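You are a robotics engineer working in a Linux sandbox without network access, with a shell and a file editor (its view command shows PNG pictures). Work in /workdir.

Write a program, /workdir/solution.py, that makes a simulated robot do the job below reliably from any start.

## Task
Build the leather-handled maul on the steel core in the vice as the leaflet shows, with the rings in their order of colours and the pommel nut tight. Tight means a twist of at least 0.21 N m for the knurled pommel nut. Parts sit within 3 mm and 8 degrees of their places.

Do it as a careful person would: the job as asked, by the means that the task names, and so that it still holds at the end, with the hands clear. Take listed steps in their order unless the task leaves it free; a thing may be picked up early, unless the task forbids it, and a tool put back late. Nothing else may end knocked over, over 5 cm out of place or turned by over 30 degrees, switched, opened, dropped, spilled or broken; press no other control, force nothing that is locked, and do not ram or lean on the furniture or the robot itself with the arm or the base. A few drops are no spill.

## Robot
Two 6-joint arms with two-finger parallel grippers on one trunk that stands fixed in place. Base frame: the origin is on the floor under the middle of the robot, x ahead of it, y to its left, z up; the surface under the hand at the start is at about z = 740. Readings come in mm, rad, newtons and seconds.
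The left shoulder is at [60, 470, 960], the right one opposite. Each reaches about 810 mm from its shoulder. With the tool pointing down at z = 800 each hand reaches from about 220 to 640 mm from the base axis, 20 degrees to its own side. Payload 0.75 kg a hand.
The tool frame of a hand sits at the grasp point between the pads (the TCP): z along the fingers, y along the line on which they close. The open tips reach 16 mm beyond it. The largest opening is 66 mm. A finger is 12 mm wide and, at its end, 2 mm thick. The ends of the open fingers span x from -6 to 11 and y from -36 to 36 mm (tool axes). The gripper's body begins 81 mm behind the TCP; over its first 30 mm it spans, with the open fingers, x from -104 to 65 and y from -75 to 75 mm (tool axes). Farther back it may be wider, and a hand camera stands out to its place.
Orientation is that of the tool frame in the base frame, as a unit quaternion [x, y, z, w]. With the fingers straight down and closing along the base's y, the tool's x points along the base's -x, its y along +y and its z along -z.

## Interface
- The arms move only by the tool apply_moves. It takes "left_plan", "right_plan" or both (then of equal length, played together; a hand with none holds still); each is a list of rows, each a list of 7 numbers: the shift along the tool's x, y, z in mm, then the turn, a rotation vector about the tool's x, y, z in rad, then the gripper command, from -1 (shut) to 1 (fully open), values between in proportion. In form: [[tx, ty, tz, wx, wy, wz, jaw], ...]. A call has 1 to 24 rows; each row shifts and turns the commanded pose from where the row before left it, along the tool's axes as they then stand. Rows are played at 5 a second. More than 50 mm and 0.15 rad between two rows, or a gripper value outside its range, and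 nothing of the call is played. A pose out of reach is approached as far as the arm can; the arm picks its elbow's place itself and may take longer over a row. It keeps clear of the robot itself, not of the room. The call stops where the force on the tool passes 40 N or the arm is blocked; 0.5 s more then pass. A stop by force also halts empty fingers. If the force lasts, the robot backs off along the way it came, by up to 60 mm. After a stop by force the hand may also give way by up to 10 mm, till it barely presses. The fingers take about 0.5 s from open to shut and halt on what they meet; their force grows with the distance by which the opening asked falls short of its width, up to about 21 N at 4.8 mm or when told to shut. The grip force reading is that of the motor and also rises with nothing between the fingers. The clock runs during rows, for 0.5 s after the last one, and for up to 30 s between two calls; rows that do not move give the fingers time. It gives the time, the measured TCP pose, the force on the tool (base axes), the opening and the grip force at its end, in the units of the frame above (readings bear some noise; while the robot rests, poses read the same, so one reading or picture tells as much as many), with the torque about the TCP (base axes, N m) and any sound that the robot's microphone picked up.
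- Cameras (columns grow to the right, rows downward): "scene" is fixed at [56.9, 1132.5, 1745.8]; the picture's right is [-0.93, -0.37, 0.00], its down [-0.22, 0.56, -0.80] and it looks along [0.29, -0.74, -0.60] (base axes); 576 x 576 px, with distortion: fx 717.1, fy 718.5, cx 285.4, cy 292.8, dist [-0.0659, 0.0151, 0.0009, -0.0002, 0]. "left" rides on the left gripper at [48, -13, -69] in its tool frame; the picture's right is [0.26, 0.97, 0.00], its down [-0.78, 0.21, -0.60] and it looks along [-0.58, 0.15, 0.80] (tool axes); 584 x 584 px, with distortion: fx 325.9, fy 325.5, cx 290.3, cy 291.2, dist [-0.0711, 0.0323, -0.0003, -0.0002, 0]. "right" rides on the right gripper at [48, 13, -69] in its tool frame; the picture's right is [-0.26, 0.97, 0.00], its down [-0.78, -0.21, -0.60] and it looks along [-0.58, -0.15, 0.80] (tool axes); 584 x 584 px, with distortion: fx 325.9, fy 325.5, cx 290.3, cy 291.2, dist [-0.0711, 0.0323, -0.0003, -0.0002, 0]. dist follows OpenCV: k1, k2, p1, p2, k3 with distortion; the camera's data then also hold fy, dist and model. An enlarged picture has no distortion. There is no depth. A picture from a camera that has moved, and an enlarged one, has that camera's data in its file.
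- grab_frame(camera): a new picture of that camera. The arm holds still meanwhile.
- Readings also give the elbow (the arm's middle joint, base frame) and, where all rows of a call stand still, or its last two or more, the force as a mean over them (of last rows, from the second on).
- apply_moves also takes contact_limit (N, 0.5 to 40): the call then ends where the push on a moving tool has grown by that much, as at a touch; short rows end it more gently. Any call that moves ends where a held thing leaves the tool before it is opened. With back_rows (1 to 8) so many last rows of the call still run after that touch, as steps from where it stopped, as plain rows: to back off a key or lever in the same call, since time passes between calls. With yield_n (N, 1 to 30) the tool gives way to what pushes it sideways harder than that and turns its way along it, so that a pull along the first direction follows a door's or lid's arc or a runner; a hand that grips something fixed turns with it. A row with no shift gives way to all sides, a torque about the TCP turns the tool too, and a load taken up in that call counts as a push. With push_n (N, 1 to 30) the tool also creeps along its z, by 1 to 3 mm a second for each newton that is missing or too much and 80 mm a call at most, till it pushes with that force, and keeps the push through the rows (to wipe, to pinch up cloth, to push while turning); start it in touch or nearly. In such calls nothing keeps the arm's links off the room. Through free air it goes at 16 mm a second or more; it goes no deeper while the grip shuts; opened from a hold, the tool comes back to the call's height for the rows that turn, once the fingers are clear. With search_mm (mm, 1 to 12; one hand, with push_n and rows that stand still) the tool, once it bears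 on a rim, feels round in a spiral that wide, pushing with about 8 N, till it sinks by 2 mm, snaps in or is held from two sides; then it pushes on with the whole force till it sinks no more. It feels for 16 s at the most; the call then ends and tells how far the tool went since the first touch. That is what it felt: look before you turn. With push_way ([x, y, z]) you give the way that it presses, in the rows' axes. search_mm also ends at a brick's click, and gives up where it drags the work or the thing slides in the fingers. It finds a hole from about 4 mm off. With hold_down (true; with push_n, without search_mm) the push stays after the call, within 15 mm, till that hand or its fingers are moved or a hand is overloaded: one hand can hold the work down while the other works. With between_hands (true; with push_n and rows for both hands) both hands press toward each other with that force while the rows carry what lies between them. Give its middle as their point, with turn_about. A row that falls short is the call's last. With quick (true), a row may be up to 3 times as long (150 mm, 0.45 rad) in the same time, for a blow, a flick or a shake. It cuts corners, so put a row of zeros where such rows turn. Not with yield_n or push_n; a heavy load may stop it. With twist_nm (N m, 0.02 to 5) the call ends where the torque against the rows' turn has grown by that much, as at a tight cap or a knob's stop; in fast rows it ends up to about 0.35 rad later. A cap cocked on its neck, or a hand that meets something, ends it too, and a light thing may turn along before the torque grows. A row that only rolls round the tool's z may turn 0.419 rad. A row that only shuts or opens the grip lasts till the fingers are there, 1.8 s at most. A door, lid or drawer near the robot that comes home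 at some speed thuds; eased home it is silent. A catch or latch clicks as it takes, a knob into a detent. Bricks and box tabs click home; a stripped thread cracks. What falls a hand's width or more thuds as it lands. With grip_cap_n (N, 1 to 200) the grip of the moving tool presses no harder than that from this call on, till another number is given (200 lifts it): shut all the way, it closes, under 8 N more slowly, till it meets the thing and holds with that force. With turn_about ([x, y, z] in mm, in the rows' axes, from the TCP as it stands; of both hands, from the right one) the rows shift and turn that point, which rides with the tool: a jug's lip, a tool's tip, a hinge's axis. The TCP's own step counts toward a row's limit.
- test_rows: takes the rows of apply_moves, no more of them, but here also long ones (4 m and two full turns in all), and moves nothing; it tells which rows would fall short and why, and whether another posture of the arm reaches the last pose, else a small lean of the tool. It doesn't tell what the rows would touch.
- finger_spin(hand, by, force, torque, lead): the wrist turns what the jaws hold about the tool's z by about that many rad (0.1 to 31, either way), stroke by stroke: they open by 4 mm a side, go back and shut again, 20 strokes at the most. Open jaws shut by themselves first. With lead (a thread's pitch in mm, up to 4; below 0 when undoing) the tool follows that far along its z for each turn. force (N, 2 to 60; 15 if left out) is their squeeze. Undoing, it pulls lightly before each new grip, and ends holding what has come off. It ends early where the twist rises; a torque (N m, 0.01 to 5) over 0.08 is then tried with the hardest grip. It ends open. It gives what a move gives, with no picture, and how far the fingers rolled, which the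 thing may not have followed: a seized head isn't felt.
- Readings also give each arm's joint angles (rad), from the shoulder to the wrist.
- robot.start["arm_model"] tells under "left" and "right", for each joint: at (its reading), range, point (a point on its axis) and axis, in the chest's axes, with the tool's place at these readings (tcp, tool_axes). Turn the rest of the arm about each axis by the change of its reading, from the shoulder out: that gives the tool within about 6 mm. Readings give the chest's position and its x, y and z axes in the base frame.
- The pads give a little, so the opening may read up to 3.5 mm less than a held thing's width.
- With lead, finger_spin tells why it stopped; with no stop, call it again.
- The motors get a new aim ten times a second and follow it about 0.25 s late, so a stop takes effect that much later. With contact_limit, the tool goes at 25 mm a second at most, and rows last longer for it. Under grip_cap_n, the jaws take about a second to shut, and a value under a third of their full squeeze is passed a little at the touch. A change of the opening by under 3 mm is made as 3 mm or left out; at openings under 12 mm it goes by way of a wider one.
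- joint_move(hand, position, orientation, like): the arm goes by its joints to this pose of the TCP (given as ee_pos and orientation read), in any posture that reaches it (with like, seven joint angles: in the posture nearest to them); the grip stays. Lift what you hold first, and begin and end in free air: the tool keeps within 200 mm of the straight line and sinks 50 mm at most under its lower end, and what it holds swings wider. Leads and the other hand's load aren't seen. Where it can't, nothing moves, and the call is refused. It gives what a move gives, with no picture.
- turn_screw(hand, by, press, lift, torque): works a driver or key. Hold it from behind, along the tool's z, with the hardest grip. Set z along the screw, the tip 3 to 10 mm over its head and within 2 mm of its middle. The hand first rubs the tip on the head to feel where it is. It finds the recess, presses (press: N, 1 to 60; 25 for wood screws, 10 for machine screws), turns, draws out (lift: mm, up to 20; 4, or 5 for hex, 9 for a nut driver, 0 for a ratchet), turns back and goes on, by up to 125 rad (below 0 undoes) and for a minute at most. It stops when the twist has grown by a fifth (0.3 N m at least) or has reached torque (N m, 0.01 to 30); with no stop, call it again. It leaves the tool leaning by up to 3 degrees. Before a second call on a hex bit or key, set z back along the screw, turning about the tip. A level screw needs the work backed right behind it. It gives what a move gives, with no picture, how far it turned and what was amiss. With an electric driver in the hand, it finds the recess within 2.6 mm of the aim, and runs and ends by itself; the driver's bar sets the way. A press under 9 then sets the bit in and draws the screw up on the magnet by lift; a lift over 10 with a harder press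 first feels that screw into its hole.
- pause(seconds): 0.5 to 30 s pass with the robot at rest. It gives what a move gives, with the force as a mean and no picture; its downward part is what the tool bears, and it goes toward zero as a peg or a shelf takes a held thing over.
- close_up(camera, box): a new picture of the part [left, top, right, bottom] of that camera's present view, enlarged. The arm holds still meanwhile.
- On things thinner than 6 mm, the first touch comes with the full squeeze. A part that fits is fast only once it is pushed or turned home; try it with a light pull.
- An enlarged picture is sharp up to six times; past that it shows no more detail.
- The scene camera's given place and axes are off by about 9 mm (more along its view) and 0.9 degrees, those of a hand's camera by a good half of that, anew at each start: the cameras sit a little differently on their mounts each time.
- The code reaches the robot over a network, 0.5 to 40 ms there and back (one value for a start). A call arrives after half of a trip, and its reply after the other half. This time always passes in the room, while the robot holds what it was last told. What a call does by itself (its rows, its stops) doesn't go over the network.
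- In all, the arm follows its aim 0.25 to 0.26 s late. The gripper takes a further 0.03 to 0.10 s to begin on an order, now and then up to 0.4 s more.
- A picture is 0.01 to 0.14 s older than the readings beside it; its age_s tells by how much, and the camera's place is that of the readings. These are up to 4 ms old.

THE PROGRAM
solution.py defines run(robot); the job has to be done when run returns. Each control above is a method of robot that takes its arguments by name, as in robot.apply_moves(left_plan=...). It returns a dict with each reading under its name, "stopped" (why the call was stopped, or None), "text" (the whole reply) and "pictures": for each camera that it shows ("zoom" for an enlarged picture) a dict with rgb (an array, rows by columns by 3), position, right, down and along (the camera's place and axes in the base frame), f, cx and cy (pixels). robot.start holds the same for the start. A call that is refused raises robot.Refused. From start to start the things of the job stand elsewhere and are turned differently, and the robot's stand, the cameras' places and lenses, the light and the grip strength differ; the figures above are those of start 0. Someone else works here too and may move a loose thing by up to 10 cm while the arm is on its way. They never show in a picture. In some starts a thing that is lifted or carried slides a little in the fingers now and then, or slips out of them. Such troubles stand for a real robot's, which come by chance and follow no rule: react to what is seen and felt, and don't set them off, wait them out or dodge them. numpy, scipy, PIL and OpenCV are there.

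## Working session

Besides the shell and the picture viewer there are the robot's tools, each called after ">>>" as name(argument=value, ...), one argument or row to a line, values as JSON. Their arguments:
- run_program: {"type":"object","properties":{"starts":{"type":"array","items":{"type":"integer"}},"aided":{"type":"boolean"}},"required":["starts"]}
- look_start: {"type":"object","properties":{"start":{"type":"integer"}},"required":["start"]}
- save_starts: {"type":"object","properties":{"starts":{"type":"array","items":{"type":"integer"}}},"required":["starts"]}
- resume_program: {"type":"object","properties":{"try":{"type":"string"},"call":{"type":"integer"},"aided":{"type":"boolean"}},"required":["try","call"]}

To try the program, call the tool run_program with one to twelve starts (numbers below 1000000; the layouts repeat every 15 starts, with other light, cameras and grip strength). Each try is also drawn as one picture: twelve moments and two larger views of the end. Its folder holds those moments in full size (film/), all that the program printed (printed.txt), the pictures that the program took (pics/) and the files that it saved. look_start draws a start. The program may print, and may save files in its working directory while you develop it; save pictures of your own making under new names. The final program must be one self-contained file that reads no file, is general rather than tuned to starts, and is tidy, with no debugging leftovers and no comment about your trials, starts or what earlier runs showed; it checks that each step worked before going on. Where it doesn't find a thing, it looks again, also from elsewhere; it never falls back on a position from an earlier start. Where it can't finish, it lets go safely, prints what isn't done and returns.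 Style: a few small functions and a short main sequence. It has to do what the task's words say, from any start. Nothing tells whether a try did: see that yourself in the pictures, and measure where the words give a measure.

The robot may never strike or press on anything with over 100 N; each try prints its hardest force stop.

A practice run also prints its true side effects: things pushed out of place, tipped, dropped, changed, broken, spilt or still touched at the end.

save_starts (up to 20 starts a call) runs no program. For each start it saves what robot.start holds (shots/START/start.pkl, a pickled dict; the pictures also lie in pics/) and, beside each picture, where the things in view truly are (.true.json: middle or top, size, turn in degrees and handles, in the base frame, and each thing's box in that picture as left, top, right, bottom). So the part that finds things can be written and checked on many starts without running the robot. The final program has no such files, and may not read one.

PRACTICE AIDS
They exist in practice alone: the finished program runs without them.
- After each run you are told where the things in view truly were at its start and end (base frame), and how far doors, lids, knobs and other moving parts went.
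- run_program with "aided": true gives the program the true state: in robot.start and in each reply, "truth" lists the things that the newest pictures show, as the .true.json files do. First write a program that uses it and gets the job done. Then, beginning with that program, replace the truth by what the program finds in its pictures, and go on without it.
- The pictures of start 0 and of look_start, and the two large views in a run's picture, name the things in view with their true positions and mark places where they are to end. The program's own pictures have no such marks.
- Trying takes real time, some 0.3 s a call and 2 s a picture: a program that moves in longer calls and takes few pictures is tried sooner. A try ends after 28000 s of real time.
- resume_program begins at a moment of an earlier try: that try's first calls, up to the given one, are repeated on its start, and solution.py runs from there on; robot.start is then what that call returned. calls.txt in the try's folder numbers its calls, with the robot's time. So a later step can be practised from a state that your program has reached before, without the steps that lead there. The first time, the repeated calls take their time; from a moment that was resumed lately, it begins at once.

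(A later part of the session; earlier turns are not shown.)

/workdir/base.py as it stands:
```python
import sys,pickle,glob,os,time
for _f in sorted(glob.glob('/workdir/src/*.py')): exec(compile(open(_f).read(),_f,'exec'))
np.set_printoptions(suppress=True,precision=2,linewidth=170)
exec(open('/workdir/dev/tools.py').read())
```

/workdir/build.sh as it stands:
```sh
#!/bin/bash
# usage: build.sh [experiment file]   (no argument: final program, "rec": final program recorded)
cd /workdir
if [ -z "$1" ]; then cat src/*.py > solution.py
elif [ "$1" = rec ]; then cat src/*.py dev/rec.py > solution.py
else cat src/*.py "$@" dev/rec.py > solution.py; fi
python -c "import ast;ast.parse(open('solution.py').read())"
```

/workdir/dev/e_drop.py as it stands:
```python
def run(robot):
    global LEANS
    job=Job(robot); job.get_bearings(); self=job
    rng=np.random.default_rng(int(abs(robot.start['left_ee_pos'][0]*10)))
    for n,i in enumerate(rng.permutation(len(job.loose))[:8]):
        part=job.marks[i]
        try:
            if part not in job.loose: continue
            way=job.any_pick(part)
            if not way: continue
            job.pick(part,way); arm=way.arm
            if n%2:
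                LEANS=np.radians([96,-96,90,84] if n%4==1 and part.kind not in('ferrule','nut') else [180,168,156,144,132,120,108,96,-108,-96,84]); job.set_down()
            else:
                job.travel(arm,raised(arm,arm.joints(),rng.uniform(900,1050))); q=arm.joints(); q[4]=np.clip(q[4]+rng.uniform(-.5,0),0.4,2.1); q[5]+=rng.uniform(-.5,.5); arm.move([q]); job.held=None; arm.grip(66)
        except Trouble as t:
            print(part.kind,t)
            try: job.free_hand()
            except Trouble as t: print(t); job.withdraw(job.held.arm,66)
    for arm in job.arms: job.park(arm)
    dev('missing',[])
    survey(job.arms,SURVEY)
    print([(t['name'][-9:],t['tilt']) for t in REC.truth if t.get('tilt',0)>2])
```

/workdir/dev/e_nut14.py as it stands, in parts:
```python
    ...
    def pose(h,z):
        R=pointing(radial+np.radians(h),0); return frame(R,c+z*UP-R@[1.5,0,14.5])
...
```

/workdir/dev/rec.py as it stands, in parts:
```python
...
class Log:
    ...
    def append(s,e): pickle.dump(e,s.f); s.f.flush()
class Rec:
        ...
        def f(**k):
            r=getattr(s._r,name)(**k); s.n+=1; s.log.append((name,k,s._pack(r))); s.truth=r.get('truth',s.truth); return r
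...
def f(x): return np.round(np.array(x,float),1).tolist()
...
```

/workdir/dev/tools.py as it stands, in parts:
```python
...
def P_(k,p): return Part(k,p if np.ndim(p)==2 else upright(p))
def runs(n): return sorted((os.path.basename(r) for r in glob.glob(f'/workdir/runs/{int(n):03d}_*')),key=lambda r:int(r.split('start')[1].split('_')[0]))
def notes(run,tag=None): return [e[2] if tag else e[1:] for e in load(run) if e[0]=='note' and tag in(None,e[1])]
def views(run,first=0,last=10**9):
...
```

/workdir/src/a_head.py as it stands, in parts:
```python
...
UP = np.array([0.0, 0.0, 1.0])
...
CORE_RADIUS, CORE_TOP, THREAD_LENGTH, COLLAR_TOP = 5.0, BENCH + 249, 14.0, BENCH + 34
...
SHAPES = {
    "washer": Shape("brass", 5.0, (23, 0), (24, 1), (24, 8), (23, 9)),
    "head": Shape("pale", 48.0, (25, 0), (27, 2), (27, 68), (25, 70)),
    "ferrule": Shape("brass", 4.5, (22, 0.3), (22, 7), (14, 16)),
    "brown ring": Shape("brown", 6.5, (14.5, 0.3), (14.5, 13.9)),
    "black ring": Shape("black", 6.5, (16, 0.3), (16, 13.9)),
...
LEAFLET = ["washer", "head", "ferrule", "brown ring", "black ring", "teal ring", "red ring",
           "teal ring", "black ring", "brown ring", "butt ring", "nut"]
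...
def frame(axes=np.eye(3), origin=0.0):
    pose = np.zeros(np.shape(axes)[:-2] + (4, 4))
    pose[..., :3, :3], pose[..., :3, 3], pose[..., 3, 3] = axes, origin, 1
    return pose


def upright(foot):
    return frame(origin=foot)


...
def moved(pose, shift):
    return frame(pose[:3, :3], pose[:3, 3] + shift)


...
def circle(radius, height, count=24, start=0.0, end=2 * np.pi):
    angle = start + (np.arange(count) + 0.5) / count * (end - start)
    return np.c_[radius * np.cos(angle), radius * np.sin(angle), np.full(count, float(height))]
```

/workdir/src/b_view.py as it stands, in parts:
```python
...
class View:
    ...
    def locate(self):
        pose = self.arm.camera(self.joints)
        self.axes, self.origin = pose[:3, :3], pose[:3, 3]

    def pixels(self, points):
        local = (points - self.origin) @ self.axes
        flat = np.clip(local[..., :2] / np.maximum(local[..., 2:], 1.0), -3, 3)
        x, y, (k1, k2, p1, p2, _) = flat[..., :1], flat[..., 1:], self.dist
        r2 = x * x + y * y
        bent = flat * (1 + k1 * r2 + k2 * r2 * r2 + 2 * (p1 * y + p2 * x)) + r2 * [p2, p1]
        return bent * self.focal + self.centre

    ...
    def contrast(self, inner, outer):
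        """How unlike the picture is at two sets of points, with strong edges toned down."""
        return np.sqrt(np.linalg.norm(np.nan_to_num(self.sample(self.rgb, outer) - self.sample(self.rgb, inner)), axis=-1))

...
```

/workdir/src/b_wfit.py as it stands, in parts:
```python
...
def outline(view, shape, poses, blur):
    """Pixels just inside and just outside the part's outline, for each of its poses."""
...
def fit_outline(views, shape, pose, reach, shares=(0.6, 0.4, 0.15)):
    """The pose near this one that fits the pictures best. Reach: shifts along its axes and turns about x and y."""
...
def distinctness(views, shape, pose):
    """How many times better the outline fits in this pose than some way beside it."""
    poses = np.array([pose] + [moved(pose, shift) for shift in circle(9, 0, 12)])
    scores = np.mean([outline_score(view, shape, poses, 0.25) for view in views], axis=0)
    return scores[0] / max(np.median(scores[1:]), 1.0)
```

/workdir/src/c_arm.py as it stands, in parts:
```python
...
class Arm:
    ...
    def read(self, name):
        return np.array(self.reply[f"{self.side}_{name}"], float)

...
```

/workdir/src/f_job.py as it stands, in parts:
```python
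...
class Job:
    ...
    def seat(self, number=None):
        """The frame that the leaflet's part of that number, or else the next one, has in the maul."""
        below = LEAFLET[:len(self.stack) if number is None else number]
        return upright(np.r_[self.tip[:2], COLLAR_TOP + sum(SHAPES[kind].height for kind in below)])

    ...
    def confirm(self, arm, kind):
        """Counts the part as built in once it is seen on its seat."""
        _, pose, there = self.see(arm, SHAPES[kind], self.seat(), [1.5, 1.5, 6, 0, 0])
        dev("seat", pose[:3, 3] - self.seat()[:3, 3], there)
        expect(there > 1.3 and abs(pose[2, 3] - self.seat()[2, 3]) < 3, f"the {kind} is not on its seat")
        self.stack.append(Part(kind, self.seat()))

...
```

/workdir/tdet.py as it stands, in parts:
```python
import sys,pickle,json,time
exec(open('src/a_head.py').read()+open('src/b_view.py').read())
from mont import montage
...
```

>>> run_program(
  starts=[2,3,7,9],
  aided=true,
)

```text
start 2: the program crashed; ended at 109 s after 52 calls; force stops 0; side effects: none; picture: runs/037_start2/film.png
truly, at the start (base frame, mm): wide brass washer middle [374.0, 196.0, 744.0], turned -49.0 degrees; maul head middle [599.0, 220.0, 775.0], turned -80.0 degrees; tapered brass ferrule middle [307.0, 35.0, 748.0], turned -175.0 degrees; leather handle ring middle [249.0, -60.0, 747.0], turned -172.0 degrees; leather handle ring middle [570.0, 1.0, 747.0], turned -176.0 degrees; leather handle ring middle [626.0, 32.0, 747.0], turned -44.0 degrees; leather handle ring middle [466.0, -98.0, 747.0], turned -119.0 degrees; leather handle ring middle [293.0, 257.0, 747.0], turned 118.0 degrees; leather handle ring middle [321.0, -116.0, 747.0], turned -144.0 degrees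; leather handle ring middle [466.0, 129.0, 747.0], turned -170.0 degrees; steel butt ring middle [565.0, -89.0, 745.0], turned 105.0 degrees; knurled pommel nut middle [384.0, -3.0, 751.0], turned -81.0 degrees
truly, at the end (base frame, mm): wide brass washer middle [374.0, 196.0, 744.0], turned -49.0 degrees; maul head middle [599.0, 220.0, 775.0], turned -80.0 degrees; tapered brass ferrule middle [307.0, 35.0, 748.0], turned -175.0 degrees; leather handle ring middle [249.0, -60.0, 747.0], turned -172.0 degrees; leather handle ring middle [570.0, 1.0, 747.0], turned -176.0 degrees; leather handle ring middle [626.0, 32.0, 747.0], turned -44.0 degrees; leather handle ring middle [466.0, -98.0, 747.0], turned -119.0 degrees; leather handle ring middle [293.0, 257.0, 747.0], turned 118.0 degrees; leather handle ring middle [321.0, -116.0, 747.0], turned -144.0 degrees; leather handle ring middle [466.0, 129.0, 747.0], turned -170.0 degrees; steel butt ring middle [565.0, -89.0, 745.0], turned 105.0 degrees; knurled pommel nut middle [384.0, -3.0, 751.0], turned -81.0 degrees; maul leaflet middle [791.0, 53.0, 873.0], turned -91.0 degrees
Traceback (most recent call last):
  File "solution.py", line 1162, in run
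    try: _run(REC)
         ~~~~^^^^^
  File "solution.py", line 1126, in run
    job.pick(part,way); arm=way.arm
    ~~~~~~~~^^^^^^^^^^
  File "solution.py", line 908, in pick
    goal = self.sight(arm, part) @ seen_from_part
           ~~~~~~~~~~^^^^^^^^^^^
  File "solution.py", line 797, in sight
    view, pose, there = self.see(arm, part.shape, part.pose, [7, 7, 0, 0, 0] if part.stands() else [3, 3, 3, 2, 2])
                        ~~~~~~~~^^^^^^^^^^^^^^^^^^^^^^^^^^^^^^^^^^^^^^^^^^^^^^^^^^^^^^^^^^^^^^^^^^^^^^^^^^^^^^^^^^^
  File "solution.py", line 792, in see
    pose = fit_outline([view], shape, pose, reach)
  File "solution.py", line 286, in fit_outline
    kept = changes[score(changes, blur).argsort()[-24:]]
                   ~~~~~^^^^^^^^^^^^^^^
  File "solution.py", line 279, in score
    fit = np.mean([outline_score(view, shape, changed(changes), blur) for view in views], axis=0)
                   ~~~~~~~~~~~~~^^^^^^^^^^^^^^^^^^^^^^^^^^^^^^^^^^^^^
  File "solution.py", line 267, in outline_score
    faces = poses @ upright(np.outer(from_top, shape.height * UP))
                    ~~~~~~~^^^^^^^^^^^^^^^^^^^^^^^^^^^^^^^^^^^^^^^
  File "solution.py", line 69, in upright
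    return frame(origin=foot)
  File "solution.py", line 64, in frame
    pose[..., :3, :3], pose[..., :3, 3], pose[..., 3, 3] = axes, origin, 1
                       ~~~~^^^^^^^^^^^^
ValueError: could not broadcast input array from shape (240,3) into shape (3,)

start 3: the program crashed; ended at 106 s after 51 calls; force stops 0; side effects: none; picture: runs/037_start3/film.png
truly, at the start (base frame, mm): wide brass washer middle [347.0, 32.0, 744.0], turned 55.0 degrees; maul head middle [548.0, 182.0, 775.0], turned 135.0 degrees; tapered brass ferrule middle [449.0, -244.0, 748.0], turned 171.0 degrees; leather handle ring middle [392.0, -294.0, 747.0], turned -6.0 degrees; leather handle ring middle [341.0, -157.0, 747.0], turned -4.0 degrees; leather handle ring middle [585.0, -89.0, 747.0], turned -150.0 degrees; leather handle ring middle [521.0, -212.0, 747.0], turned 104.0 degrees; leather handle ring middle [467.0, 171.0, 747.0], turned 106.0 degrees; leather handle ring middle [540.0, -288.0, 747.0], turned -36.0 degrees; leather handle ring middle [479.0, 62.0, 747.0], turned 94.0 degrees; steel butt ring middle [434.0, -146.0, 745.0], turned -120.0 degrees; knurled pommel nut middle [550.0, 14.0, 751.0], turned 153.0 degrees
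truly, at the end (base frame, mm): wide brass washer middle [347.0, 32.0, 744.0], turned 55.0 degrees; maul head middle [548.0, 182.0, 775.0], turned 135.0 degrees; tapered brass ferrule middle [449.0, -244.0, 748.0], turned 171.0 degrees; leather handle ring middle [392.0, -294.0, 747.0], turned -6.0 degrees; leather handle ring middle [341.0, -157.0, 747.0], turned -4.0 degrees; leather handle ring middle [585.0, -89.0, 747.0], turned -150.0 degrees; leather handle ring middle [521.0, -212.0, 747.0], turned 104.0 degrees; leather handle ring middle [467.0, 171.0, 747.0], turned 106.0 degrees; leather handle ring middle [540.0, -288.0, 747.0], turned -36.0 degrees; leather handle ring middle [479.0, 62.0, 747.0], turned 94.0 degrees; steel butt ring middle [434.0, -146.0, 745.0], turned -120.0 degrees; knurled pommel nut middle [550.0, 14.0, 751.0], turned 153.0 degrees; leather rosette middle [525.0, -455.0, 757.0], turned -90.0 degrees; leather overlay strip middle [585.0, -485.0, 757.0], turned -90.0 degrees; sunburst concho middle [525.0, -515.0, 753.0], turned -90.0 degrees; maul leaflet middle [786.0, 33.0, 873.0], turned -88.0 degrees
Traceback (most recent call last):
  File "solution.py", line 1162, in run
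    try: _run(REC)
         ~~~~^^^^^
  File "solution.py", line 1126, in run
    job.pick(part,way); arm=way.arm
    ~~~~~~~~^^^^^^^^^^
  File "solution.py", line 908, in pick
    goal = self.sight(arm, part) @ seen_from_part
           ~~~~~~~~~~^^^^^^^^^^^
  File "solution.py", line 797, in sight
    view, pose, there = self.see(arm, part.shape, part.pose, [7, 7, 0, 0, 0] if part.stands() else [3, 3, 3, 2, 2])
                        ~~~~~~~~^^^^^^^^^^^^^^^^^^^^^^^^^^^^^^^^^^^^^^^^^^^^^^^^^^^^^^^^^^^^^^^^^^^^^^^^^^^^^^^^^^^
  File "solution.py", line 792, in see
    pose = fit_outline([view], shape, pose, reach)
  File "solution.py", line 286, in fit_outline
    kept = changes[score(changes, blur).argsort()[-24:]]
                   ~~~~~^^^^^^^^^^^^^^^
  File "solution.py", line 279, in score
    fit = np.mean([outline_score(view, shape, changed(changes), blur) for view in views], axis=0)
                   ~~~~~~~~~~~~~^^^^^^^^^^^^^^^^^^^^^^^^^^^^^^^^^^^^^
  File "solution.py", line 267, in outline_score
    faces = poses @ upright(np.outer(from_top, shape.height * UP))
                    ~~~~~~~^^^^^^^^^^^^^^^^^^^^^^^^^^^^^^^^^^^^^^^
  File "solution.py", line 69, in upright
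    return frame(origin=foot)
  File "solution.py", line 64, in frame
    pose[..., :3, :3], pose[..., :3, 3], pose[..., 3, 3] = axes, origin, 1
                       ~~~~^^^^^^^^^^^^
ValueError: could not broadcast input array from shape (240,3) into shape (3,)

start 7: the program crashed; ended at 108 s after 52 calls; force stops 0; side effects: none; picture: runs/037_start7/film.png
truly, at the start (base frame, mm): wide brass washer middle [540.0, 137.0, 744.0], turned -46.0 degrees; maul head middle [319.0, -93.0, 775.0], turned -51.0 degrees; tapered brass ferrule middle [392.0, 27.0, 748.0], turned -54.0 degrees; leather handle ring middle [266.0, -162.0, 747.0], turned -85.0 degrees; leather handle ring middle [366.0, -219.0, 747.0], turned 30.0 degrees; leather handle ring middle [561.0, 55.0, 747.0], turned 100.0 degrees; leather handle ring middle [600.0, -112.0, 747.0], turned 45.0 degrees; leather handle ring middle [342.0, 128.0, 747.0], turned 157.0 degrees; leather handle ring middle [514.0, -15.0, 747.0], turned -48.0 degrees; leather handle ring middle [628.0, -255.0, 747.0], turned -168.0 degrees; steel butt ring middle [438.0, -465.0, 745.0], turned 20.0 degrees; knurled pommel nut middle [581.0, -177.0, 751.0], turned -170.0 degrees
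truly, at the end (base frame, mm): wide brass washer middle [540.0, 137.0, 744.0], turned -46.0 degrees; maul head middle [319.0, -93.0, 775.0], turned -51.0 degrees; tapered brass ferrule middle [392.0, 27.0, 748.0], turned -54.0 degrees; leather handle ring middle [266.0, -162.0, 747.0], turned -85.0 degrees; leather handle ring middle [366.0, -219.0, 747.0], turned 30.0 degrees; leather handle ring middle [561.0, 55.0, 747.0], turned 100.0 degrees; leather handle ring middle [600.0, -112.0, 747.0], turned 45.0 degrees; leather handle ring middle [342.0, 128.0, 747.0], turned 157.0 degrees; leather handle ring middle [514.0, -15.0, 747.0], turned -48.0 degrees; leather handle ring middle [628.0, -255.0, 747.0], turned -168.0 degrees; steel butt ring middle [438.0, -465.0, 745.0], turned 20.0 degrees; knurled pommel nut middle [581.0, -177.0, 751.0], turned -170.0 degrees; maul leaflet middle [779.0, -172.0, 873.0], turned -89.0 degrees
Traceback (most recent call last):
  File "solution.py", line 1162, in run
    try: _run(REC)
         ~~~~^^^^^
  File "solution.py", line 1126, in run
    job.pick(part,way); arm=way.arm
    ~~~~~~~~^^^^^^^^^^
  File "solution.py", line 908, in pick
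    goal = self.sight(arm, part) @ seen_from_part
           ~~~~~~~~~~^^^^^^^^^^^
  File "solution.py", line 797, in sight
    view, pose, there = self.see(arm, part.shape, part.pose, [7, 7, 0, 0, 0] if part.stands() else [3, 3, 3, 2, 2])
                        ~~~~~~~~^^^^^^^^^^^^^^^^^^^^^^^^^^^^^^^^^^^^^^^^^^^^^^^^^^^^^^^^^^^^^^^^^^^^^^^^^^^^^^^^^^^
  File "solution.py", line 792, in see
    pose = fit_outline([view], shape, pose, reach)
  File "solution.py", line 286, in fit_outline
    kept = changes[score(changes, blur).argsort()[-24:]]
                   ~~~~~^^^^^^^^^^^^^^^
  File "solution.py", line 279, in score
    fit = np.mean([outline_score(view, shape, changed(changes), blur) for view in views], axis=0)
                   ~~~~~~~~~~~~~^^^^^^^^^^^^^^^^^^^^^^^^^^^^^^^^^^^^^
  File "solution.py", line 267, in outline_score
    faces = poses @ upright(np.outer(from_top, shape.height * UP))
                    ~~~~~~~^^^^^^^^^^^^^^^^^^^^^^^^^^^^^^^^^^^^^^^
  File "solution.py", line 69, in upright
    return frame(origin=foot)
  File "solution.py", line 64, in frame
    pose[..., :3, :3], pose[..., :3, 3], pose[..., 3, 3] = axes, origin, 1
                       ~~~~^^^^^^^^^^^^
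ValueError: could not broadcast input array from shape (240,3) into shape (3,)

start 9: the program crashed; ended at 108 s after 52 calls; force stops 0; side effects: none; picture: runs/037_start9/film.png
truly, at the start (base frame, mm): wide brass washer middle [344.0, 124.0, 744.0], turned 22.0 degrees; maul head middle [564.0, 264.0, 775.0], turned -110.0 degrees; tapered brass ferrule middle [256.0, -50.0, 748.0], turned -32.0 degrees; leather handle ring middle [425.0, -129.0, 747.0], turned 6.0 degrees; leather handle ring middle [389.0, -56.0, 747.0], turned -176.0 degrees; leather handle ring middle [535.0, 185.0, 747.0], turned -21.0 degrees; leather handle ring middle [329.0, 55.0, 747.0], turned -80.0 degrees; leather handle ring middle [546.0, -30.0, 747.0], turned 110.0 degrees; leather handle ring middle [632.0, -31.0, 747.0], turned -83.0 degrees; leather handle ring middle [251.0, 274.0, 747.0], turned 92.0 degrees; steel butt ring middle [574.0, 49.0, 745.0], turned -138.0 degrees; knurled pommel nut middle [504.0, -172.0, 751.0], turned -52.0 degrees
truly, at the end (base frame, mm): wide brass washer middle [344.0, 124.0, 744.0], turned 22.0 degrees; maul head middle [564.0, 264.0, 775.0], turned -110.0 degrees; tapered brass ferrule middle [256.0, -50.0, 748.0], turned -32.0 degrees; leather handle ring middle [425.0, -129.0, 747.0], turned 6.0 degrees; leather handle ring middle [389.0, -56.0, 747.0], turned -176.0 degrees; leather handle ring middle [535.0, 185.0, 747.0], turned -21.0 degrees; leather handle ring middle [329.0, 55.0, 747.0], turned -80.0 degrees; leather handle ring middle [546.0, -30.0, 747.0], turned 110.0 degrees; leather handle ring middle [632.0, -31.0, 747.0], turned -83.0 degrees; leather handle ring middle [251.0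, 274.0, 747.0], turned 92.0 degrees; steel butt ring middle [574.0, 49.0, 745.0], turned -138.0 degrees; knurled pommel nut middle [504.0, -172.0, 751.0], turned -52.0 degrees; maul leaflet middle [792.0, 17.0, 873.0], turned -88.0 degrees; leather rosette middle [525.0, -405.0, 757.0], turned -90.0 degrees; leather overlay strip middle [585.0, -435.0, 757.0], turned -90.0 degrees; sunburst concho middle [525.0, -465.0, 753.0], turned -90.0 degrees
Traceback (most recent call last):
  File "solution.py", line 1162, in run
    try: _run(REC)
         ~~~~^^^^^
  File "solution.py", line 1126, in run
    job.pick(part,way); arm=way.arm
    ~~~~~~~~^^^^^^^^^^
  File "solution.py", line 908, in pick
    goal = self.sight(arm, part) @ seen_from_part
           ~~~~~~~~~~^^^^^^^^^^^
  File "solution.py", line 797, in sight
    view, pose, there = self.see(arm, part.shape, part.pose, [7, 7, 0, 0, 0] if part.stands() else [3, 3, 3, 2, 2])
                        ~~~~~~~~^^^^^^^^^^^^^^^^^^^^^^^^^^^^^^^^^^^^^^^^^^^^^^^^^^^^^^^^^^^^^^^^^^^^^^^^^^^^^^^^^^^
  File "solution.py", line 792, in see
    pose = fit_outline([view], shape, pose, reach)
  File "solution.py", line 286, in fit_outline
    kept = changes[score(changes, blur).argsort()[-24:]]
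                   ~~~~~^^^^^^^^^^^^^^^
  File "solution.py", line 279, in score
    fit = np.mean([outline_score(view, shape, changed(changes), blur) for view in views], axis=0)
                   ~~~~~~~~~~~~~^^^^^^^^^^^^^^^^^^^^^^^^^^^^^^^^^^^^^
  File "solution.py", line 267, in outline_score
    faces = poses @ upright(np.outer(from_top, shape.height * UP))
                    ~~~~~~~^^^^^^^^^^^^^^^^^^^^^^^^^^^^^^^^^^^^^^^
  File "solution.py", line 69, in upright
    return frame(origin=foot)
  File "solution.py", line 64, in frame
    pose[..., :3, :3], pose[..., :3, 3], pose[..., 3, 3] = axes, origin, 1
                       ~~~~^^^^^^^^^^^^
ValueError: could not broadcast input array from shape (240,3) into shape (3,)
```

```bash
cd /workdir; python - <<'E'
import re
p='src/a_head.py'; s=open(p).read()
s=s.replace("pose = np.zeros(np.shape(axes)[:-2] + (4, 4))","pose = np.zeros(max(np.shape(axes)[:-2], np.shape(origin)[:-1]) + (4, 4))")
open(p,'w').write(s)
E
cat > tsee.py <<'E'
from base import *
# replay 'sight' and 'seat' looks of old runs with the new fit
for r in runs(35)+runs(36):
    A,V=views(r); N=notes(r); st=[d for t,d in N if t=='state']; byc={v.call:v for v in V}; out={'sight':[],'seat':[]}; t0=time.time()
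    for tag,d in N:
        if tag not in out or d[0] not in byc: continue
        s=[x for x in st if x[0]<=d[0]][-1][1]; v=byc[d[0]]
        for a,e in zip(A,s[0]): a.errors=e
        v.locate()
        if tag=='sight':
            k=d[1]; c=[P_(*p) for p in s[1] if p[0]==k]
            if not c: continue
            p=min(c,key=lambda p:np.linalg.norm(v.pixels(p.foot)-v.centre*0-len(v.rgb)/2)); pose=fit_outline([v],p.shape,p.pose,[7,7,0,0,0])
            out[tag].append('%s %.1f(%.0f)'%(k[:3],distinctness([v],p.shape,pose),np.linalg.norm(pose[:3,3]-p.foot)))
        else:
            n=len(s[3]); k=LEAFLET[n]; seat=upright(np.r_[s[2][:2],COLLAR_TOP+sum(SHAPES[x].height for x in LEAFLET[:n])]); pose=fit_outline([v],SHAPES[k],seat,[1.5,1.5,6,0,0])
            nxt=''
            if n<11:
                k2=LEAFLET[n+1]; s2=moved(seat,SHAPES[k].height*UP); p2=fit_outline([v],SHAPES[k2],s2,[1.5,1.5,6,0,0]); nxt='/%.1f(%.0f)'%(distinctness([v],SHAPES[k2],p2),p2[2,3]-s2[2,3])
            out[tag].append('%s %.1f(%.1f)%s'%(k[:3],distinctness([v],SHAPES[k],pose),pose[2,3]-seat[2,3],nxt))
    print(r,'%.0fs'%(time.time()-t0)); print('  sight',*out['sight']); print('  seat',*out['seat'],flush=True)
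E
python tsee.py
```

```text
035_start1 7s
  sight was 2.9(1) hea 4.3(1) fer 2.5(0) bro 2.5(0) bla 4.1(0) tea 4.0(0) red 3.4(0)
  seat was 2.5(0.5)/2.8(-1) hea 3.0(0.1)/1.4(0) fer 2.2(1.5)/1.8(0) bro 2.3(0.8)/1.3(1) bla 3.1(-0.3)/1.4(2) tea 3.0(-0.1)/1.5(1) red 2.8(-0.2)/1.7(0)
035_start2 11s
  sight was 4.4(0) hea 6.3(1) fer 2.7(0) bro 2.8(0) bla 3.8(1) tea 4.3(1) red 3.1(1) tea 3.7(1) bla 3.2(0) bro 2.9(1) but 4.0(0) nut 2.4(1)
  seat was 2.9(-0.2)/2.1(-0) hea 3.8(-0.6)/1.7(-2) fer 2.3(0.4)/2.0(-1) bro 2.5(0.5)/1.4(-0) bla 3.2(-0.7)/1.4(0) tea 3.1(-0.3)/1.9(-2) red 2.7(-0.1)/1.3(1) tea 3.1(-0.2)/1.8(-1) bla 2.6(0.4)/1.4(0) bro 2.2(-0.2)/1.4(1) but 2.2(0.1)/1.6(-3) nut 2.7(0.6)
035_start4 8s
  sight was 4.1(2) hea 6.8(0) fer 3.2(1) bro 3.8(0) bla 4.1(1) tea 4.5(1) red 4.4(1) tea 4.8(1) bla 4.6(1) bro 2.7(1)
  seat was 2.9(0.5)/2.9(0) hea 3.8(-0.5)/1.8(-2) fer 2.4(0.5)/1.8(-0) bro 2.8(-0.3)/1.7(-1) bla 3.7(-0.0)/1.7(0) tea 4.0(0.0)/2.2(-3) red 3.5(-0.3)/1.8(-0) tea 3.3(-0.1)/1.6(-1) bla 2.6(-0.4)/1.4(7)
035_start5 8s
  sight was 2.9(2) hea 3.0(7) fer 2.9(1) bro 2.9(1) bro 2.8(1) bla 4.5(1) tea 4.2(1) tea 1.3(2) tea 4.4(0) tea 4.5(0) red 3.8(0)
  seat was 2.4(0.8)/2.3(1) hea 3.5(1.2)/1.7(-1) fer 2.5(1.5)/2.0(0) bro 2.4(-0.8)/1.7(2) bla 2.9(1.0)/1.5(1) tea 3.3(0.8)/1.9(1) red 3.0(0.3)/2.0(1)
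036_start3 12s
  sight was 2.7(1) hea 5.1(0) fer 1.3(6) fer 2.7(1) bro 2.8(0) bla 3.5(0) tea 4.4(1) red 4.3(0) tea 3.9(0) bla 5.0(0) bro 3.2(0) but 5.2(1) nut 2.1(1) nut 2.7(1)
  seat was 2.4(0.1)/2.4(-0) hea 3.6(-0.0)/1.6(-4) fer 2.4(1.1)/2.0(-0) bro 2.6(-0.3)/1.5(3) bla 3.0(0.1)/1.3(0) tea 3.6(0.0)/1.5(1) red 3.3(-0.3)/1.8(-0) tea 3.0(0.2)/1.5(-0) bla 3.2(-0.5)/1.6(8) bro 2.4(0.4)/1.7(-1) but 2.7(0.4)/1.7(-3) nut 2.9(0.6)
036_start6 13s
  sight was 1.2(0) was 3.2(1) hea 6.6(1) fer 2.8(0) bro 3.1(0) bla 3.6(1) tea 4.3(0) red 3.3(0) tea 4.2(0) bla 3.8(0) bro 2.7(0) but 4.2(0) nut 2.1(1)
  seat was 2.4(0.3)/2.5(-1) hea 4.0(-0.1)/1.8(-4) fer 1.9(0.7)/1.9(0) bro 2.5(0.4)/1.6(-0) bla 3.0(0.0)/1.5(0) tea 2.9(-0.1)/1.5(-0) red 2.9(-0.2)/1.5(0) tea 2.9(-0.2)/1.4(-1) bla 2.9(0.1)/1.5(8) bro 2.4(0.6)/1.4(4) but 3.1(1.1)/2.0(0) nut 2.7(0.6)
036_start7 12s
  sight was 3.4(1) hea 3.7(2) fer 2.7(0) bro 2.3(1) bla 3.7(0) tea 4.2(0) red 3.1(0) tea 4.2(0) bla 3.6(0) bro 2.7(0) but 3.4(0) nut 2.4(0)
  seat was 2.6(-0.3)/2.2(-0) hea 3.2(0.2)/1.4(-1) fer 2.2(0.7)/1.8(0) bro 2.6(-0.1)/1.4(0) bla 3.1(-0.7)/1.4(1) tea 3.0(0.1)/1.6(1) red 2.7(-0.2)/1.5(0) tea 2.8(0.1)/1.9(0) bla 2.8(-0.1)/1.9(-1) bro 2.3(0.3)/1.7(1) but 2.5(0.5)/1.9(-2) nut 2.6(0.3)
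036_start8 13s
  sight was 3.9(1) hea 5.8(1) fer 2.8(0) bro 2.7(0) bla 4.0(1) tea 3.8(0) red 4.0(0) tea 4.2(0) bla 4.2(0) bro 2.8(0) but 4.8(0) nut 2.3(1) nut 2.6(1) nut 2.5(2)
  seat was 2.6(0.2)/2.5(-0) hea 3.3(-0.3)/1.5(-5) fer 2.2(-0.0)/1.9(-1) bro 2.3(0.0)/1.4(0) bla 3.3(0.1)/1.5(0) tea 3.0(0.2)/1.5(0) red 2.9(-0.6)/1.8(8) tea 3.0(0.1)/1.7(0) bla 3.1(0.2)/1.2(-0) bro 2.2(0.3)/1.6(1) but 2.4(0.1)/2.0(-3) nut 3.2(1.1)
036_start9 12s
  sight was 2.6(1) hea 5.8(1) fer 2.8(0) bro 2.5(1) bla 4.1(0) tea 4.2(0) red 3.8(1) tea 4.3(0) bla 4.2(0) bro 2.9(1) but 3.5(0) nut 2.8(1) nut 2.4(0)
  seat was 2.8(0.4)/2.7(-1) hea 3.7(0.1)/1.4(-1) fer 2.2(1.0)/2.0(-0) bro 2.5(1.2)/1.3(1) bla 3.1(-0.1)/1.5(0) tea 3.0(0.1)/1.4(1) red 3.3(-0.1)/1.7(-0) tea 3.3(0.1)/1.5(-1) bla 3.2(0.4)/1.3(-1) bro 2.1(0.7)/1.5(1) but 2.6(0.5)/1.7(-4) nut 3.2(0.9)
036_start10 12s
  sight was 1.1(1) was 3.2(0) hea 3.1(5) fer 2.7(3) bro 2.4(1) bla 4.0(0) tea 3.9(0) red 3.6(0) tea 4.4(1) bla 4.0(3) bro 2.8(1) but 4.4(0) but 4.6(0) but 3.4(1) nut 2.3(2)
  seat was 2.7(0.7)/2.3(-0) hea 3.5(0.8)/1.7(-0) fer 2.2(1.6)/1.9(0) bro 2.7(1.0)/1.5(3) bla 2.8(0.4)/1.5(2) tea 3.0(0.7)/1.6(-1) red 3.0(0.8)/1.7(0) tea 2.8(0.8)/1.8(0) bla 2.3(0.1)/1.4(0) bro 2.3(0.7)/1.7(2) but 2.3(0.9)/1.5(-1) nut 3.2(1.1)
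036_start11 12s
  sight was 4.4(2) hea 5.9(1) fer 2.9(1) bro 2.9(1) bla 4.7(0) tea 4.3(1) red 3.3(2) tea 3.7(1) bla 4.4(0) bla 3.3(0) bro 2.9(0) but 4.8(0) nut 2.3(1)
  seat was 2.9(0.8)/2.6(-0) hea 3.3(-0.0)/1.7(-4) fer 2.1(1.1)/1.9(0) bro 2.6(0.1)/1.4(0) bla 3.4(-0.0)/1.5(0) tea 2.9(0.3)/1.5(0) red 2.3(0.2)/1.7(-0) tea 2.6(0.6)/2.0(-2) bla 3.4(0.4)/1.6(-0) bro 2.4(0.0)/1.9(1) but 3.4(0.4)/1.9(-1) nut 3.0(1.0)
036_start12 12s
  sight was 2.9(2) hea 4.9(1) fer 2.8(1) bro 3.2(1) bla 5.3(1) tea 4.8(1) red 4.2(0) tea 4.7(0) tea 4.7(1) bla 5.1(0) bro 3.1(0) bro 3.2(0) but 4.3(1) nut 3.1(1)
  seat was 2.6(0.3)/2.3(-1) hea 3.0(0.2)/1.6(-1) fer 2.1(0.4)/2.1(1) bro 2.8(0.2)/2.3(-1) bla 3.6(0.5)/1.9(-2) tea 3.7(0.7)/1.9(-1) red 3.1(0.3)/1.7(0) tea 3.4(0.5)/1.8(1) bla 3.0(1.0)/1.7(0) bro 2.3(0.8)/1.5(-0) but 3.4(1.4)/1.9(-3) nut 3.2(0.8)
036_start13 12s
  sight was 3.8(1) hea 5.2(0) fer 3.1(0) bro 3.1(0) bla 4.3(0) tea 4.4(0) red 3.9(0) tea 4.4(0) bla 4.5(1) bro 2.8(1) but 4.9(1) nut 2.5(1) nut 2.6(1)
  seat was 2.5(0.6)/2.8(0) hea 4.2(0.1)/1.5(-4) fer 2.3(0.7)/1.5(-1) bro 2.6(1.4)/1.5(1) bla 2.9(0.3)/1.6(1) tea 3.3(0.1)/1.9(-2) red 3.3(0.1)/1.6(-0) tea 2.8(0.0)/1.6(-1) bla 3.3(0.3)/1.4(-0) bro 2.3(0.6)/1.4(-1) but 3.5(0.5)/1.7(-7) nut 3.2(1.4)Traceback (most recent call last):
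  File "/workdir/tsee.py", line 4, in <module>
    A,V=views(r); N=notes(r); st=[d for t,d in N if t=='state']; byc={v.call:v for v in V}; out={'sight':[],'seat':[]}; t0=time.time()
        ~~~~~^^^
  File "<string>", line 17, in views
  File "<string>", line 7, in load
FileNotFoundError: [Errno 2] No such file or directory: '/workdir/runs/036_start14/rec.pkl'
```

```bash
cd /workdir; cat > tsee.py <<'E'
from base import *
def dist2(views,shape,pose,q):
    poses=np.array([pose]+[moved(pose,s) for s in circle(9,0,12)])
    c=np.mean([np.percentile(v.contrast(*outline(v,shape,poses,0.4)),q,axis=1) for v in views],axis=0)
    return c[0]/max(np.median(c[1:]),1.0)
D={}
def add(key,v,shape,pose): D.setdefault(key,[]).append([distinctness([v],shape,pose)]+[dist2([v],shape,pose,q) for q in(15,25,35,50)])
for r in runs(35)+runs(36)[:-1]:
    A,V=views(r); N=notes(r); st=[d for t,d in N if t=='state']; byc={v.call:v for v in V}
    for tag,d in N:
        if tag not in('sight','seat') or d[0] not in byc: continue
        s=[x for x in st if x[0]<=d[0]][-1][1]; v=byc[d[0]]
        for a,e in zip(A,s[0]): a.errors=e
        v.locate()
        if tag=='sight':
            k=d[1]; c=[P_(*p) for p in s[1] if p[0]==k]
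            if not c: continue
            p=min(c,key=lambda p:np.linalg.norm(v.pixels(p.foot)-v.centre*0-len(v.rgb)/2)); pose=fit_outline([v],p.shape,p.pose,[7,7,0,0,0])
            add(('sight',k if d[3]>1.7*d[4] else 'ABSENT'),v,p.shape,pose)
        else:
            n=len(s[3]); k=LEAFLET[n]; seat=upright(np.r_[s[2][:2],COLLAR_TOP+sum(SHAPES[x].height for x in LEAFLET[:n])]); pose=fit_outline([v],SHAPES[k],seat,[1.5,1.5,6,0,0])
            add(('seat',k),v,SHAPES[k],pose)
            if n<11:
                k2=LEAFLET[n+1]; s2=moved(seat,SHAPES[k].height*UP); p2=fit_outline([v],SHAPES[k2],s2,[1.5,1.5,6,0,0]); add(('seat','no '+k2),v,SHAPES[k2],p2)
for k in sorted(D):
    a=np.array(D[k]); print(k,len(a),'min',a.min(0).round(1),'max',a.max(0).round(1))
E
python tsee.py
```

```text
('seat', 'black ring') 24 min [2.3 2.9 2.7 2.5 2.5] max [3.7 6.3 5.9 5.3 5.2]
('seat', 'brown ring') 23 min [2.1 1.3 1.4 2.5 2.7] max [2.8 5.5 4.3 4.3 4.2]
('seat', 'butt ring') 10 min [2.2 3.1 2.9 2.9 2.9] max [3.5 6.7 6.5 6.2 4.9]
('seat', 'ferrule') 13 min [1.9 1.4 1.5 2.5 2.6] max [2.5 5.9 5.4 4.9 4.1]
('seat', 'head') 13 min [3.  1.  2.  2.9 4. ] max [4.2 6.7 6.5 7.2 6.7]
('seat', 'no black ring') 24 min [1.3 0.9 0.9 1.  1.1] max [2.3 1.5 1.9 2.8 2.9]
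('seat', 'no brown ring') 24 min [1.2 0.9 0.9 0.9 0.9] max [2.1 1.5 1.7 2.6 4.2]
('seat', 'no butt ring') 10 min [1.4 0.9 1.  1.  0.9] max [1.9 1.4 1.5 1.9 2.3]
('seat', 'no ferrule') 13 min [1.4 1.  1.1 1.1 1.3] max [1.8 1.4 1.4 1.6 2.3]
('seat', 'no head') 13 min [2.1 0.  0.  0.  0. ] max [2.9 0.  0.  0.  1.7]
('seat', 'no nut') 10 min [1.5 0.9 1.  1.  1.1] max [2.  1.2 1.3 1.4 1.9]
('seat', 'no red ring') 13 min [1.4 0.9 1.  1.2 1.4] max [2.2 1.5 1.6 2.  3.2]
('seat', 'no teal ring') 26 min [1.3 1.  1.  1.  1.1] max [2.  1.5 1.6 2.3 3. ]
('seat', 'nut') 10 min [2.6 3.3 3.2 3.2 3.1] max [3.2 4.4 5.2 5.1 4.6]
('seat', 'red ring') 13 min [2.3 3.4 3.8 3.6 3. ] max [3.5 5.6 5.1 4.8 5. ]
('seat', 'teal ring') 24 min [2.6 4.8 4.5 4.  3.4] max [4.  7.6 6.7 6.  5. ]
('seat', 'washer') 13 min [2.4 2.4 2.5 2.7 2.8] max [2.9 4.4 4.7 4.5 4.1]
('sight', 'ABSENT') 4 min [1.1 1.  1.  0.9 0.9] max [1.3 1.2 1.1 1.1 1.2]
('sight', 'black ring') 25 min [3.2 3.5 3.7 3.6 3.4] max [5.3 6.6 6.  6.1 5.7]
('sight', 'brown ring') 26 min [2.3 2.8 2.6 2.6 2.4] max [3.8 4.3 4.4 4.2 3.7]
('sight', 'butt ring') 12 min [3.4 2.4 2.7 2.7 2.6] max [5.2 4.5 4.5 4.2 4. ]
('sight', 'ferrule') 13 min [2.5 1.4 1.4 1.6 2. ] max [3.2 3.7 3.5 3.2 3. ]
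('sight', 'head') 13 min [3.  0.  0.  1.5 1.6] max [6.8 3.4 8.3 9.3 8.7]
('sight', 'nut') 15 min [2.1 2.8 2.7 2.5 2.3] max [3.1 4.  3.8 3.8 3.7]
('sight', 'red ring') 13 min [3.1 3.3 3.2 2.9 2.8] max [4.4 6.5 5.6 5.3 4.5]
('sight', 'teal ring') 27 min [3.7 3.9 3.6 3.5 3.5] max [4.8 6.5 5.6 5.7 5.8]
('sight', 'washer') 13 min [2.6 1.2 1.3 1.5 2.4] max [4.4 4.  3.6 3.3 5.5]
```

```bash
cd /workdir; sed -i 's/there > 1.3/there > 1.6/g' src/f_job.py; ./build.sh dev/e_drop.py
```

```text
(no output)
```

>>> run_program(
  starts=[2,3,7,9],
  aided=true,
)

```text
start 2: the program ran to its end; ended at 463 s after 223 calls; force stops 0; side effects: none; picture: runs/038_start2/film.png
truly, at the start (base frame, mm): wide brass washer middle [374.0, 196.0, 744.0], turned -49.0 degrees; maul head middle [599.0, 220.0, 775.0], turned -80.0 degrees; tapered brass ferrule middle [307.0, 35.0, 748.0], turned -175.0 degrees; leather handle ring middle [249.0, -60.0, 747.0], turned -172.0 degrees; leather handle ring middle [570.0, 1.0, 747.0], turned -176.0 degrees; leather handle ring middle [626.0, 32.0, 747.0], turned -44.0 degrees; leather handle ring middle [466.0, -98.0, 747.0], turned -119.0 degrees; leather handle ring middle [293.0, 257.0, 747.0], turned 118.0 degrees; leather handle ring middle [321.0, -116.0, 747.0], turned -144.0 degrees; leather handle ring middle [466.0, 129.0, 747.0], turned -170.0 degrees; steel butt ring middle [565.0, -89.0, 745.0], turned 105.0 degrees; knurled pommel nut middle [384.0, -3.0, 751.0], turned -81.0 degrees
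truly, at the end (base frame, mm): wide brass washer middle [374.0, 196.0, 744.0], turned -49.0 degrees; maul head middle [642.0, 182.0, 767.0], turned -128.0 degrees; tapered brass ferrule middle [307.0, 35.0, 748.0], turned -175.0 degrees; leather handle ring middle [255.0, -51.0, 747.0], turned -171.0 degrees; leather handle ring middle [601.0, 0.0, 747.0], turned 172.0 degrees; leather handle ring middle [620.0, 51.0, 747.0], turned -135.0 degrees; leather handle ring middle [466.0, -98.0, 747.0], turned -119.0 degrees; leather handle ring middle [480.0, 227.0, 756.0], turned 39.0 degrees; leather handle ring middle [328.0, -105.0, 747.0], turned -143.0 degrees; leather handle ring middle [466.0, 129.0, 747.0], turned -170.0 degrees; steel butt ring middle [552.0, -95.0, 745.0], turned 73.0 degrees; knurled pommel nut middle [391.0, -84.0, 751.0], turned 72.0 degrees
brown ring the brown ring cannot be set down as it is held
the brown ring cannot be set down as it is held
head the head cannot be set down as it is held
the head cannot be set down as it is held
black ring the black ring cannot be set down as it is held
the black ring cannot be set down as it is held
[('maul head', 90), ('ndle ring', 180), ('ndle ring', 90), ('butt ring', 180), ('ommel nut', 180)]

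start 3: the program ran to its end; ended at 418 s after 201 calls; force stops 0; side effects: none; picture: runs/038_start3/film.png
truly, at the start (base frame, mm): wide brass washer middle [347.0, 32.0, 744.0], turned 55.0 degrees; maul head middle [548.0, 182.0, 775.0], turned 135.0 degrees; tapered brass ferrule middle [449.0, -244.0, 748.0], turned 171.0 degrees; leather handle ring middle [392.0, -294.0, 747.0], turned -6.0 degrees; leather handle ring middle [341.0, -157.0, 747.0], turned -4.0 degrees; leather handle ring middle [585.0, -89.0, 747.0], turned -150.0 degrees; leather handle ring middle [521.0, -212.0, 747.0], turned 104.0 degrees; leather handle ring middle [467.0, 171.0, 747.0], turned 106.0 degrees; leather handle ring middle [540.0, -288.0, 747.0], turned -36.0 degrees; leather handle ring middle [479.0, 62.0, 747.0], turned 94.0 degrees; steel butt ring middle [434.0, -146.0, 745.0], turned -120.0 degrees; knurled pommel nut middle [550.0, 14.0, 751.0], turned 153.0 degrees
truly, at the end (base frame, mm): wide brass washer middle [374.0, 76.0, 744.0], turned 75.0 degrees; maul head middle [525.0, 217.0, 775.0], turned 138.0 degrees; tapered brass ferrule middle [464.0, -235.0, 748.0], turned 171.0 degrees; leather handle ring middle [392.0, -294.0, 747.0], turned -6.0 degrees; leather handle ring middle [341.0, -157.0, 747.0], turned -4.0 degrees; leather handle ring middle [567.0, -101.0, 747.0], turned -150.0 degrees; leather handle ring middle [590.0, -172.0, 747.0], turned 169.0 degrees; leather handle ring middle [479.0, 164.0, 747.0], turned 106.0 degrees; leather handle ring middle [540.0, -288.0, 747.0], turned -36.0 degrees; leather handle ring middle [497.0, 81.0, 755.0], turned 167.0 degrees; steel butt ring middle [434.0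, -146.0, 745.0], turned -120.0 degrees; knurled pommel nut middle [560.0, -20.0, 755.0], turned 48.0 degrees
head the head cannot be set down as it is held
the head cannot be set down as it is held
teal ring the teal ring cannot be set down as it is held
the teal ring cannot be set down as it is held
ferrule the ferrule cannot be set down as it is held
the ferrule cannot be set down as it is held
teal ring the teal ring cannot be set down as it is held
the teal ring cannot be set down as it is held
[('ndle ring', 180), ('ndle ring', 90), ('ommel nut', 90)]

start 7: the program ran to its end; ended at 454 s after 225 calls; force stops 0; side effects: none; picture: runs/038_start7/film.png
truly, at the start (base frame, mm): wide brass washer middle [540.0, 137.0, 744.0], turned -46.0 degrees; maul head middle [319.0, -93.0, 775.0], turned -51.0 degrees; tapered brass ferrule middle [392.0, 27.0, 748.0], turned -54.0 degrees; leather handle ring middle [266.0, -162.0, 747.0], turned -85.0 degrees; leather handle ring middle [366.0, -219.0, 747.0], turned 30.0 degrees; leather handle ring middle [561.0, 55.0, 747.0], turned 100.0 degrees; leather handle ring middle [600.0, -112.0, 747.0], turned 45.0 degrees; leather handle ring middle [342.0, 128.0, 747.0], turned 157.0 degrees; leather handle ring middle [514.0, -15.0, 747.0], turned -48.0 degrees; leather handle ring middle [628.0, -255.0, 747.0], turned -168.0 degrees; steel butt ring middle [438.0, -465.0, 745.0], turned 20.0 degrees; knurled pommel nut middle [581.0, -177.0, 751.0], turned -170.0 degrees
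truly, at the end (base frame, mm): wide brass washer middle [538.0, 140.0, 744.0], turned -45.0 degrees; maul head middle [319.0, -93.0, 775.0], turned -51.0 degrees; tapered brass ferrule middle [424.0, -11.0, 748.0], turned -71.0 degrees; leather handle ring middle [266.0, -162.0, 747.0], turned -85.0 degrees; leather handle ring middle [366.0, -219.0, 747.0], turned 30.0 degrees; leather handle ring middle [550.0, 60.0, 747.0], turned 108.0 degrees; leather handle ring middle [589.0, -102.0, 747.0], turned 113.0 degrees; leather handle ring middle [347.0, 125.0, 747.0], turned 159.0 degrees; leather handle ring middle [501.0, 1.0, 747.0], turned -49.0 degrees; leather handle ring middle [615.0, -259.0, 747.0], turned -168.0 degrees; steel butt ring middle [427.0, 54.0, 758.0], turned -60.0 degrees; knurled pommel nut middle [581.0, -177.0, 751.0], turned -170.0 degrees
washer the washer cannot be set down as it is held
the washer cannot be set down as it is held
brown ring the brown ring cannot be set down as it is held
the brown ring cannot be set down as it is held
black ring the black ring cannot be set down as it is held
the black ring cannot be set down as it is held
[('ndle ring', 180), ('butt ring', 90)]

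start 9: the program ran to its end; ended at 429 s after 209 calls; force stops 0; side effects: maul ferrule was dropped, not set down; maul butt was dropped, not set down; maul head was dropped, not set down; picture: runs/038_start9/film.png
truly, at the start (base frame, mm): wide brass washer middle [344.0, 124.0, 744.0], turned 22.0 degrees; maul head middle [564.0, 264.0, 775.0], turned -110.0 degrees; tapered brass ferrule middle [256.0, -50.0, 748.0], turned -32.0 degrees; leather handle ring middle [425.0, -129.0, 747.0], turned 6.0 degrees; leather handle ring middle [389.0, -56.0, 747.0], turned -176.0 degrees; leather handle ring middle [535.0, 185.0, 747.0], turned -21.0 degrees; leather handle ring middle [329.0, 55.0, 747.0], turned -80.0 degrees; leather handle ring middle [546.0, -30.0, 747.0], turned 110.0 degrees; leather handle ring middle [632.0, -31.0, 747.0], turned -83.0 degrees; leather handle ring middle [251.0, 274.0, 747.0], turned 92.0 degrees; steel butt ring middle [574.0, 49.0, 745.0], turned -138.0 degrees; knurled pommel nut middle [504.0, -172.0, 751.0], turned -52.0 degrees
truly, at the end (base frame, mm): wide brass washer middle [420.0, 172.0, 744.0], turned 23.0 degrees; maul head middle [646.0, 243.0, 775.0], turned -108.0 degrees; tapered brass ferrule middle [276.0, -30.0, 762.0], turned -127.0 degrees; leather handle ring middle [425.0, -129.0, 747.0], turned 6.0 degrees; leather handle ring middle [389.0, -56.0, 747.0], turned -176.0 degrees; leather handle ring middle [531.0, 186.0, 747.0], turned -21.0 degrees; leather handle ring middle [507.0, 300.0, 747.0], turned -144.0 degrees; leather handle ring middle [537.0, -49.0, 747.0], turned 108.0 degrees; leather handle ring middle [638.0, -5.0, 747.0], turned -62.0 degrees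; leather handle ring middle [251.0, 274.0, 747.0], turned 92.0 degrees; steel butt ring middle [581.0, 40.0, 745.0], turned 168.0 degrees; knurled pommel nut middle [504.0, -172.0, 751.0], turned -52.0 degrees
red ring the red ring cannot be set down as it is held
the red ring cannot be set down as it is held
washer the fingers did not close on the washer
teal ring the teal ring cannot be set down as it is held
the teal ring cannot be set down as it is held
teal ring the teal ring cannot be set down as it is held
the teal ring cannot be set down as it is held
[('maul head', 180), ('s ferrule', 90), ('butt ring', 180)]
```

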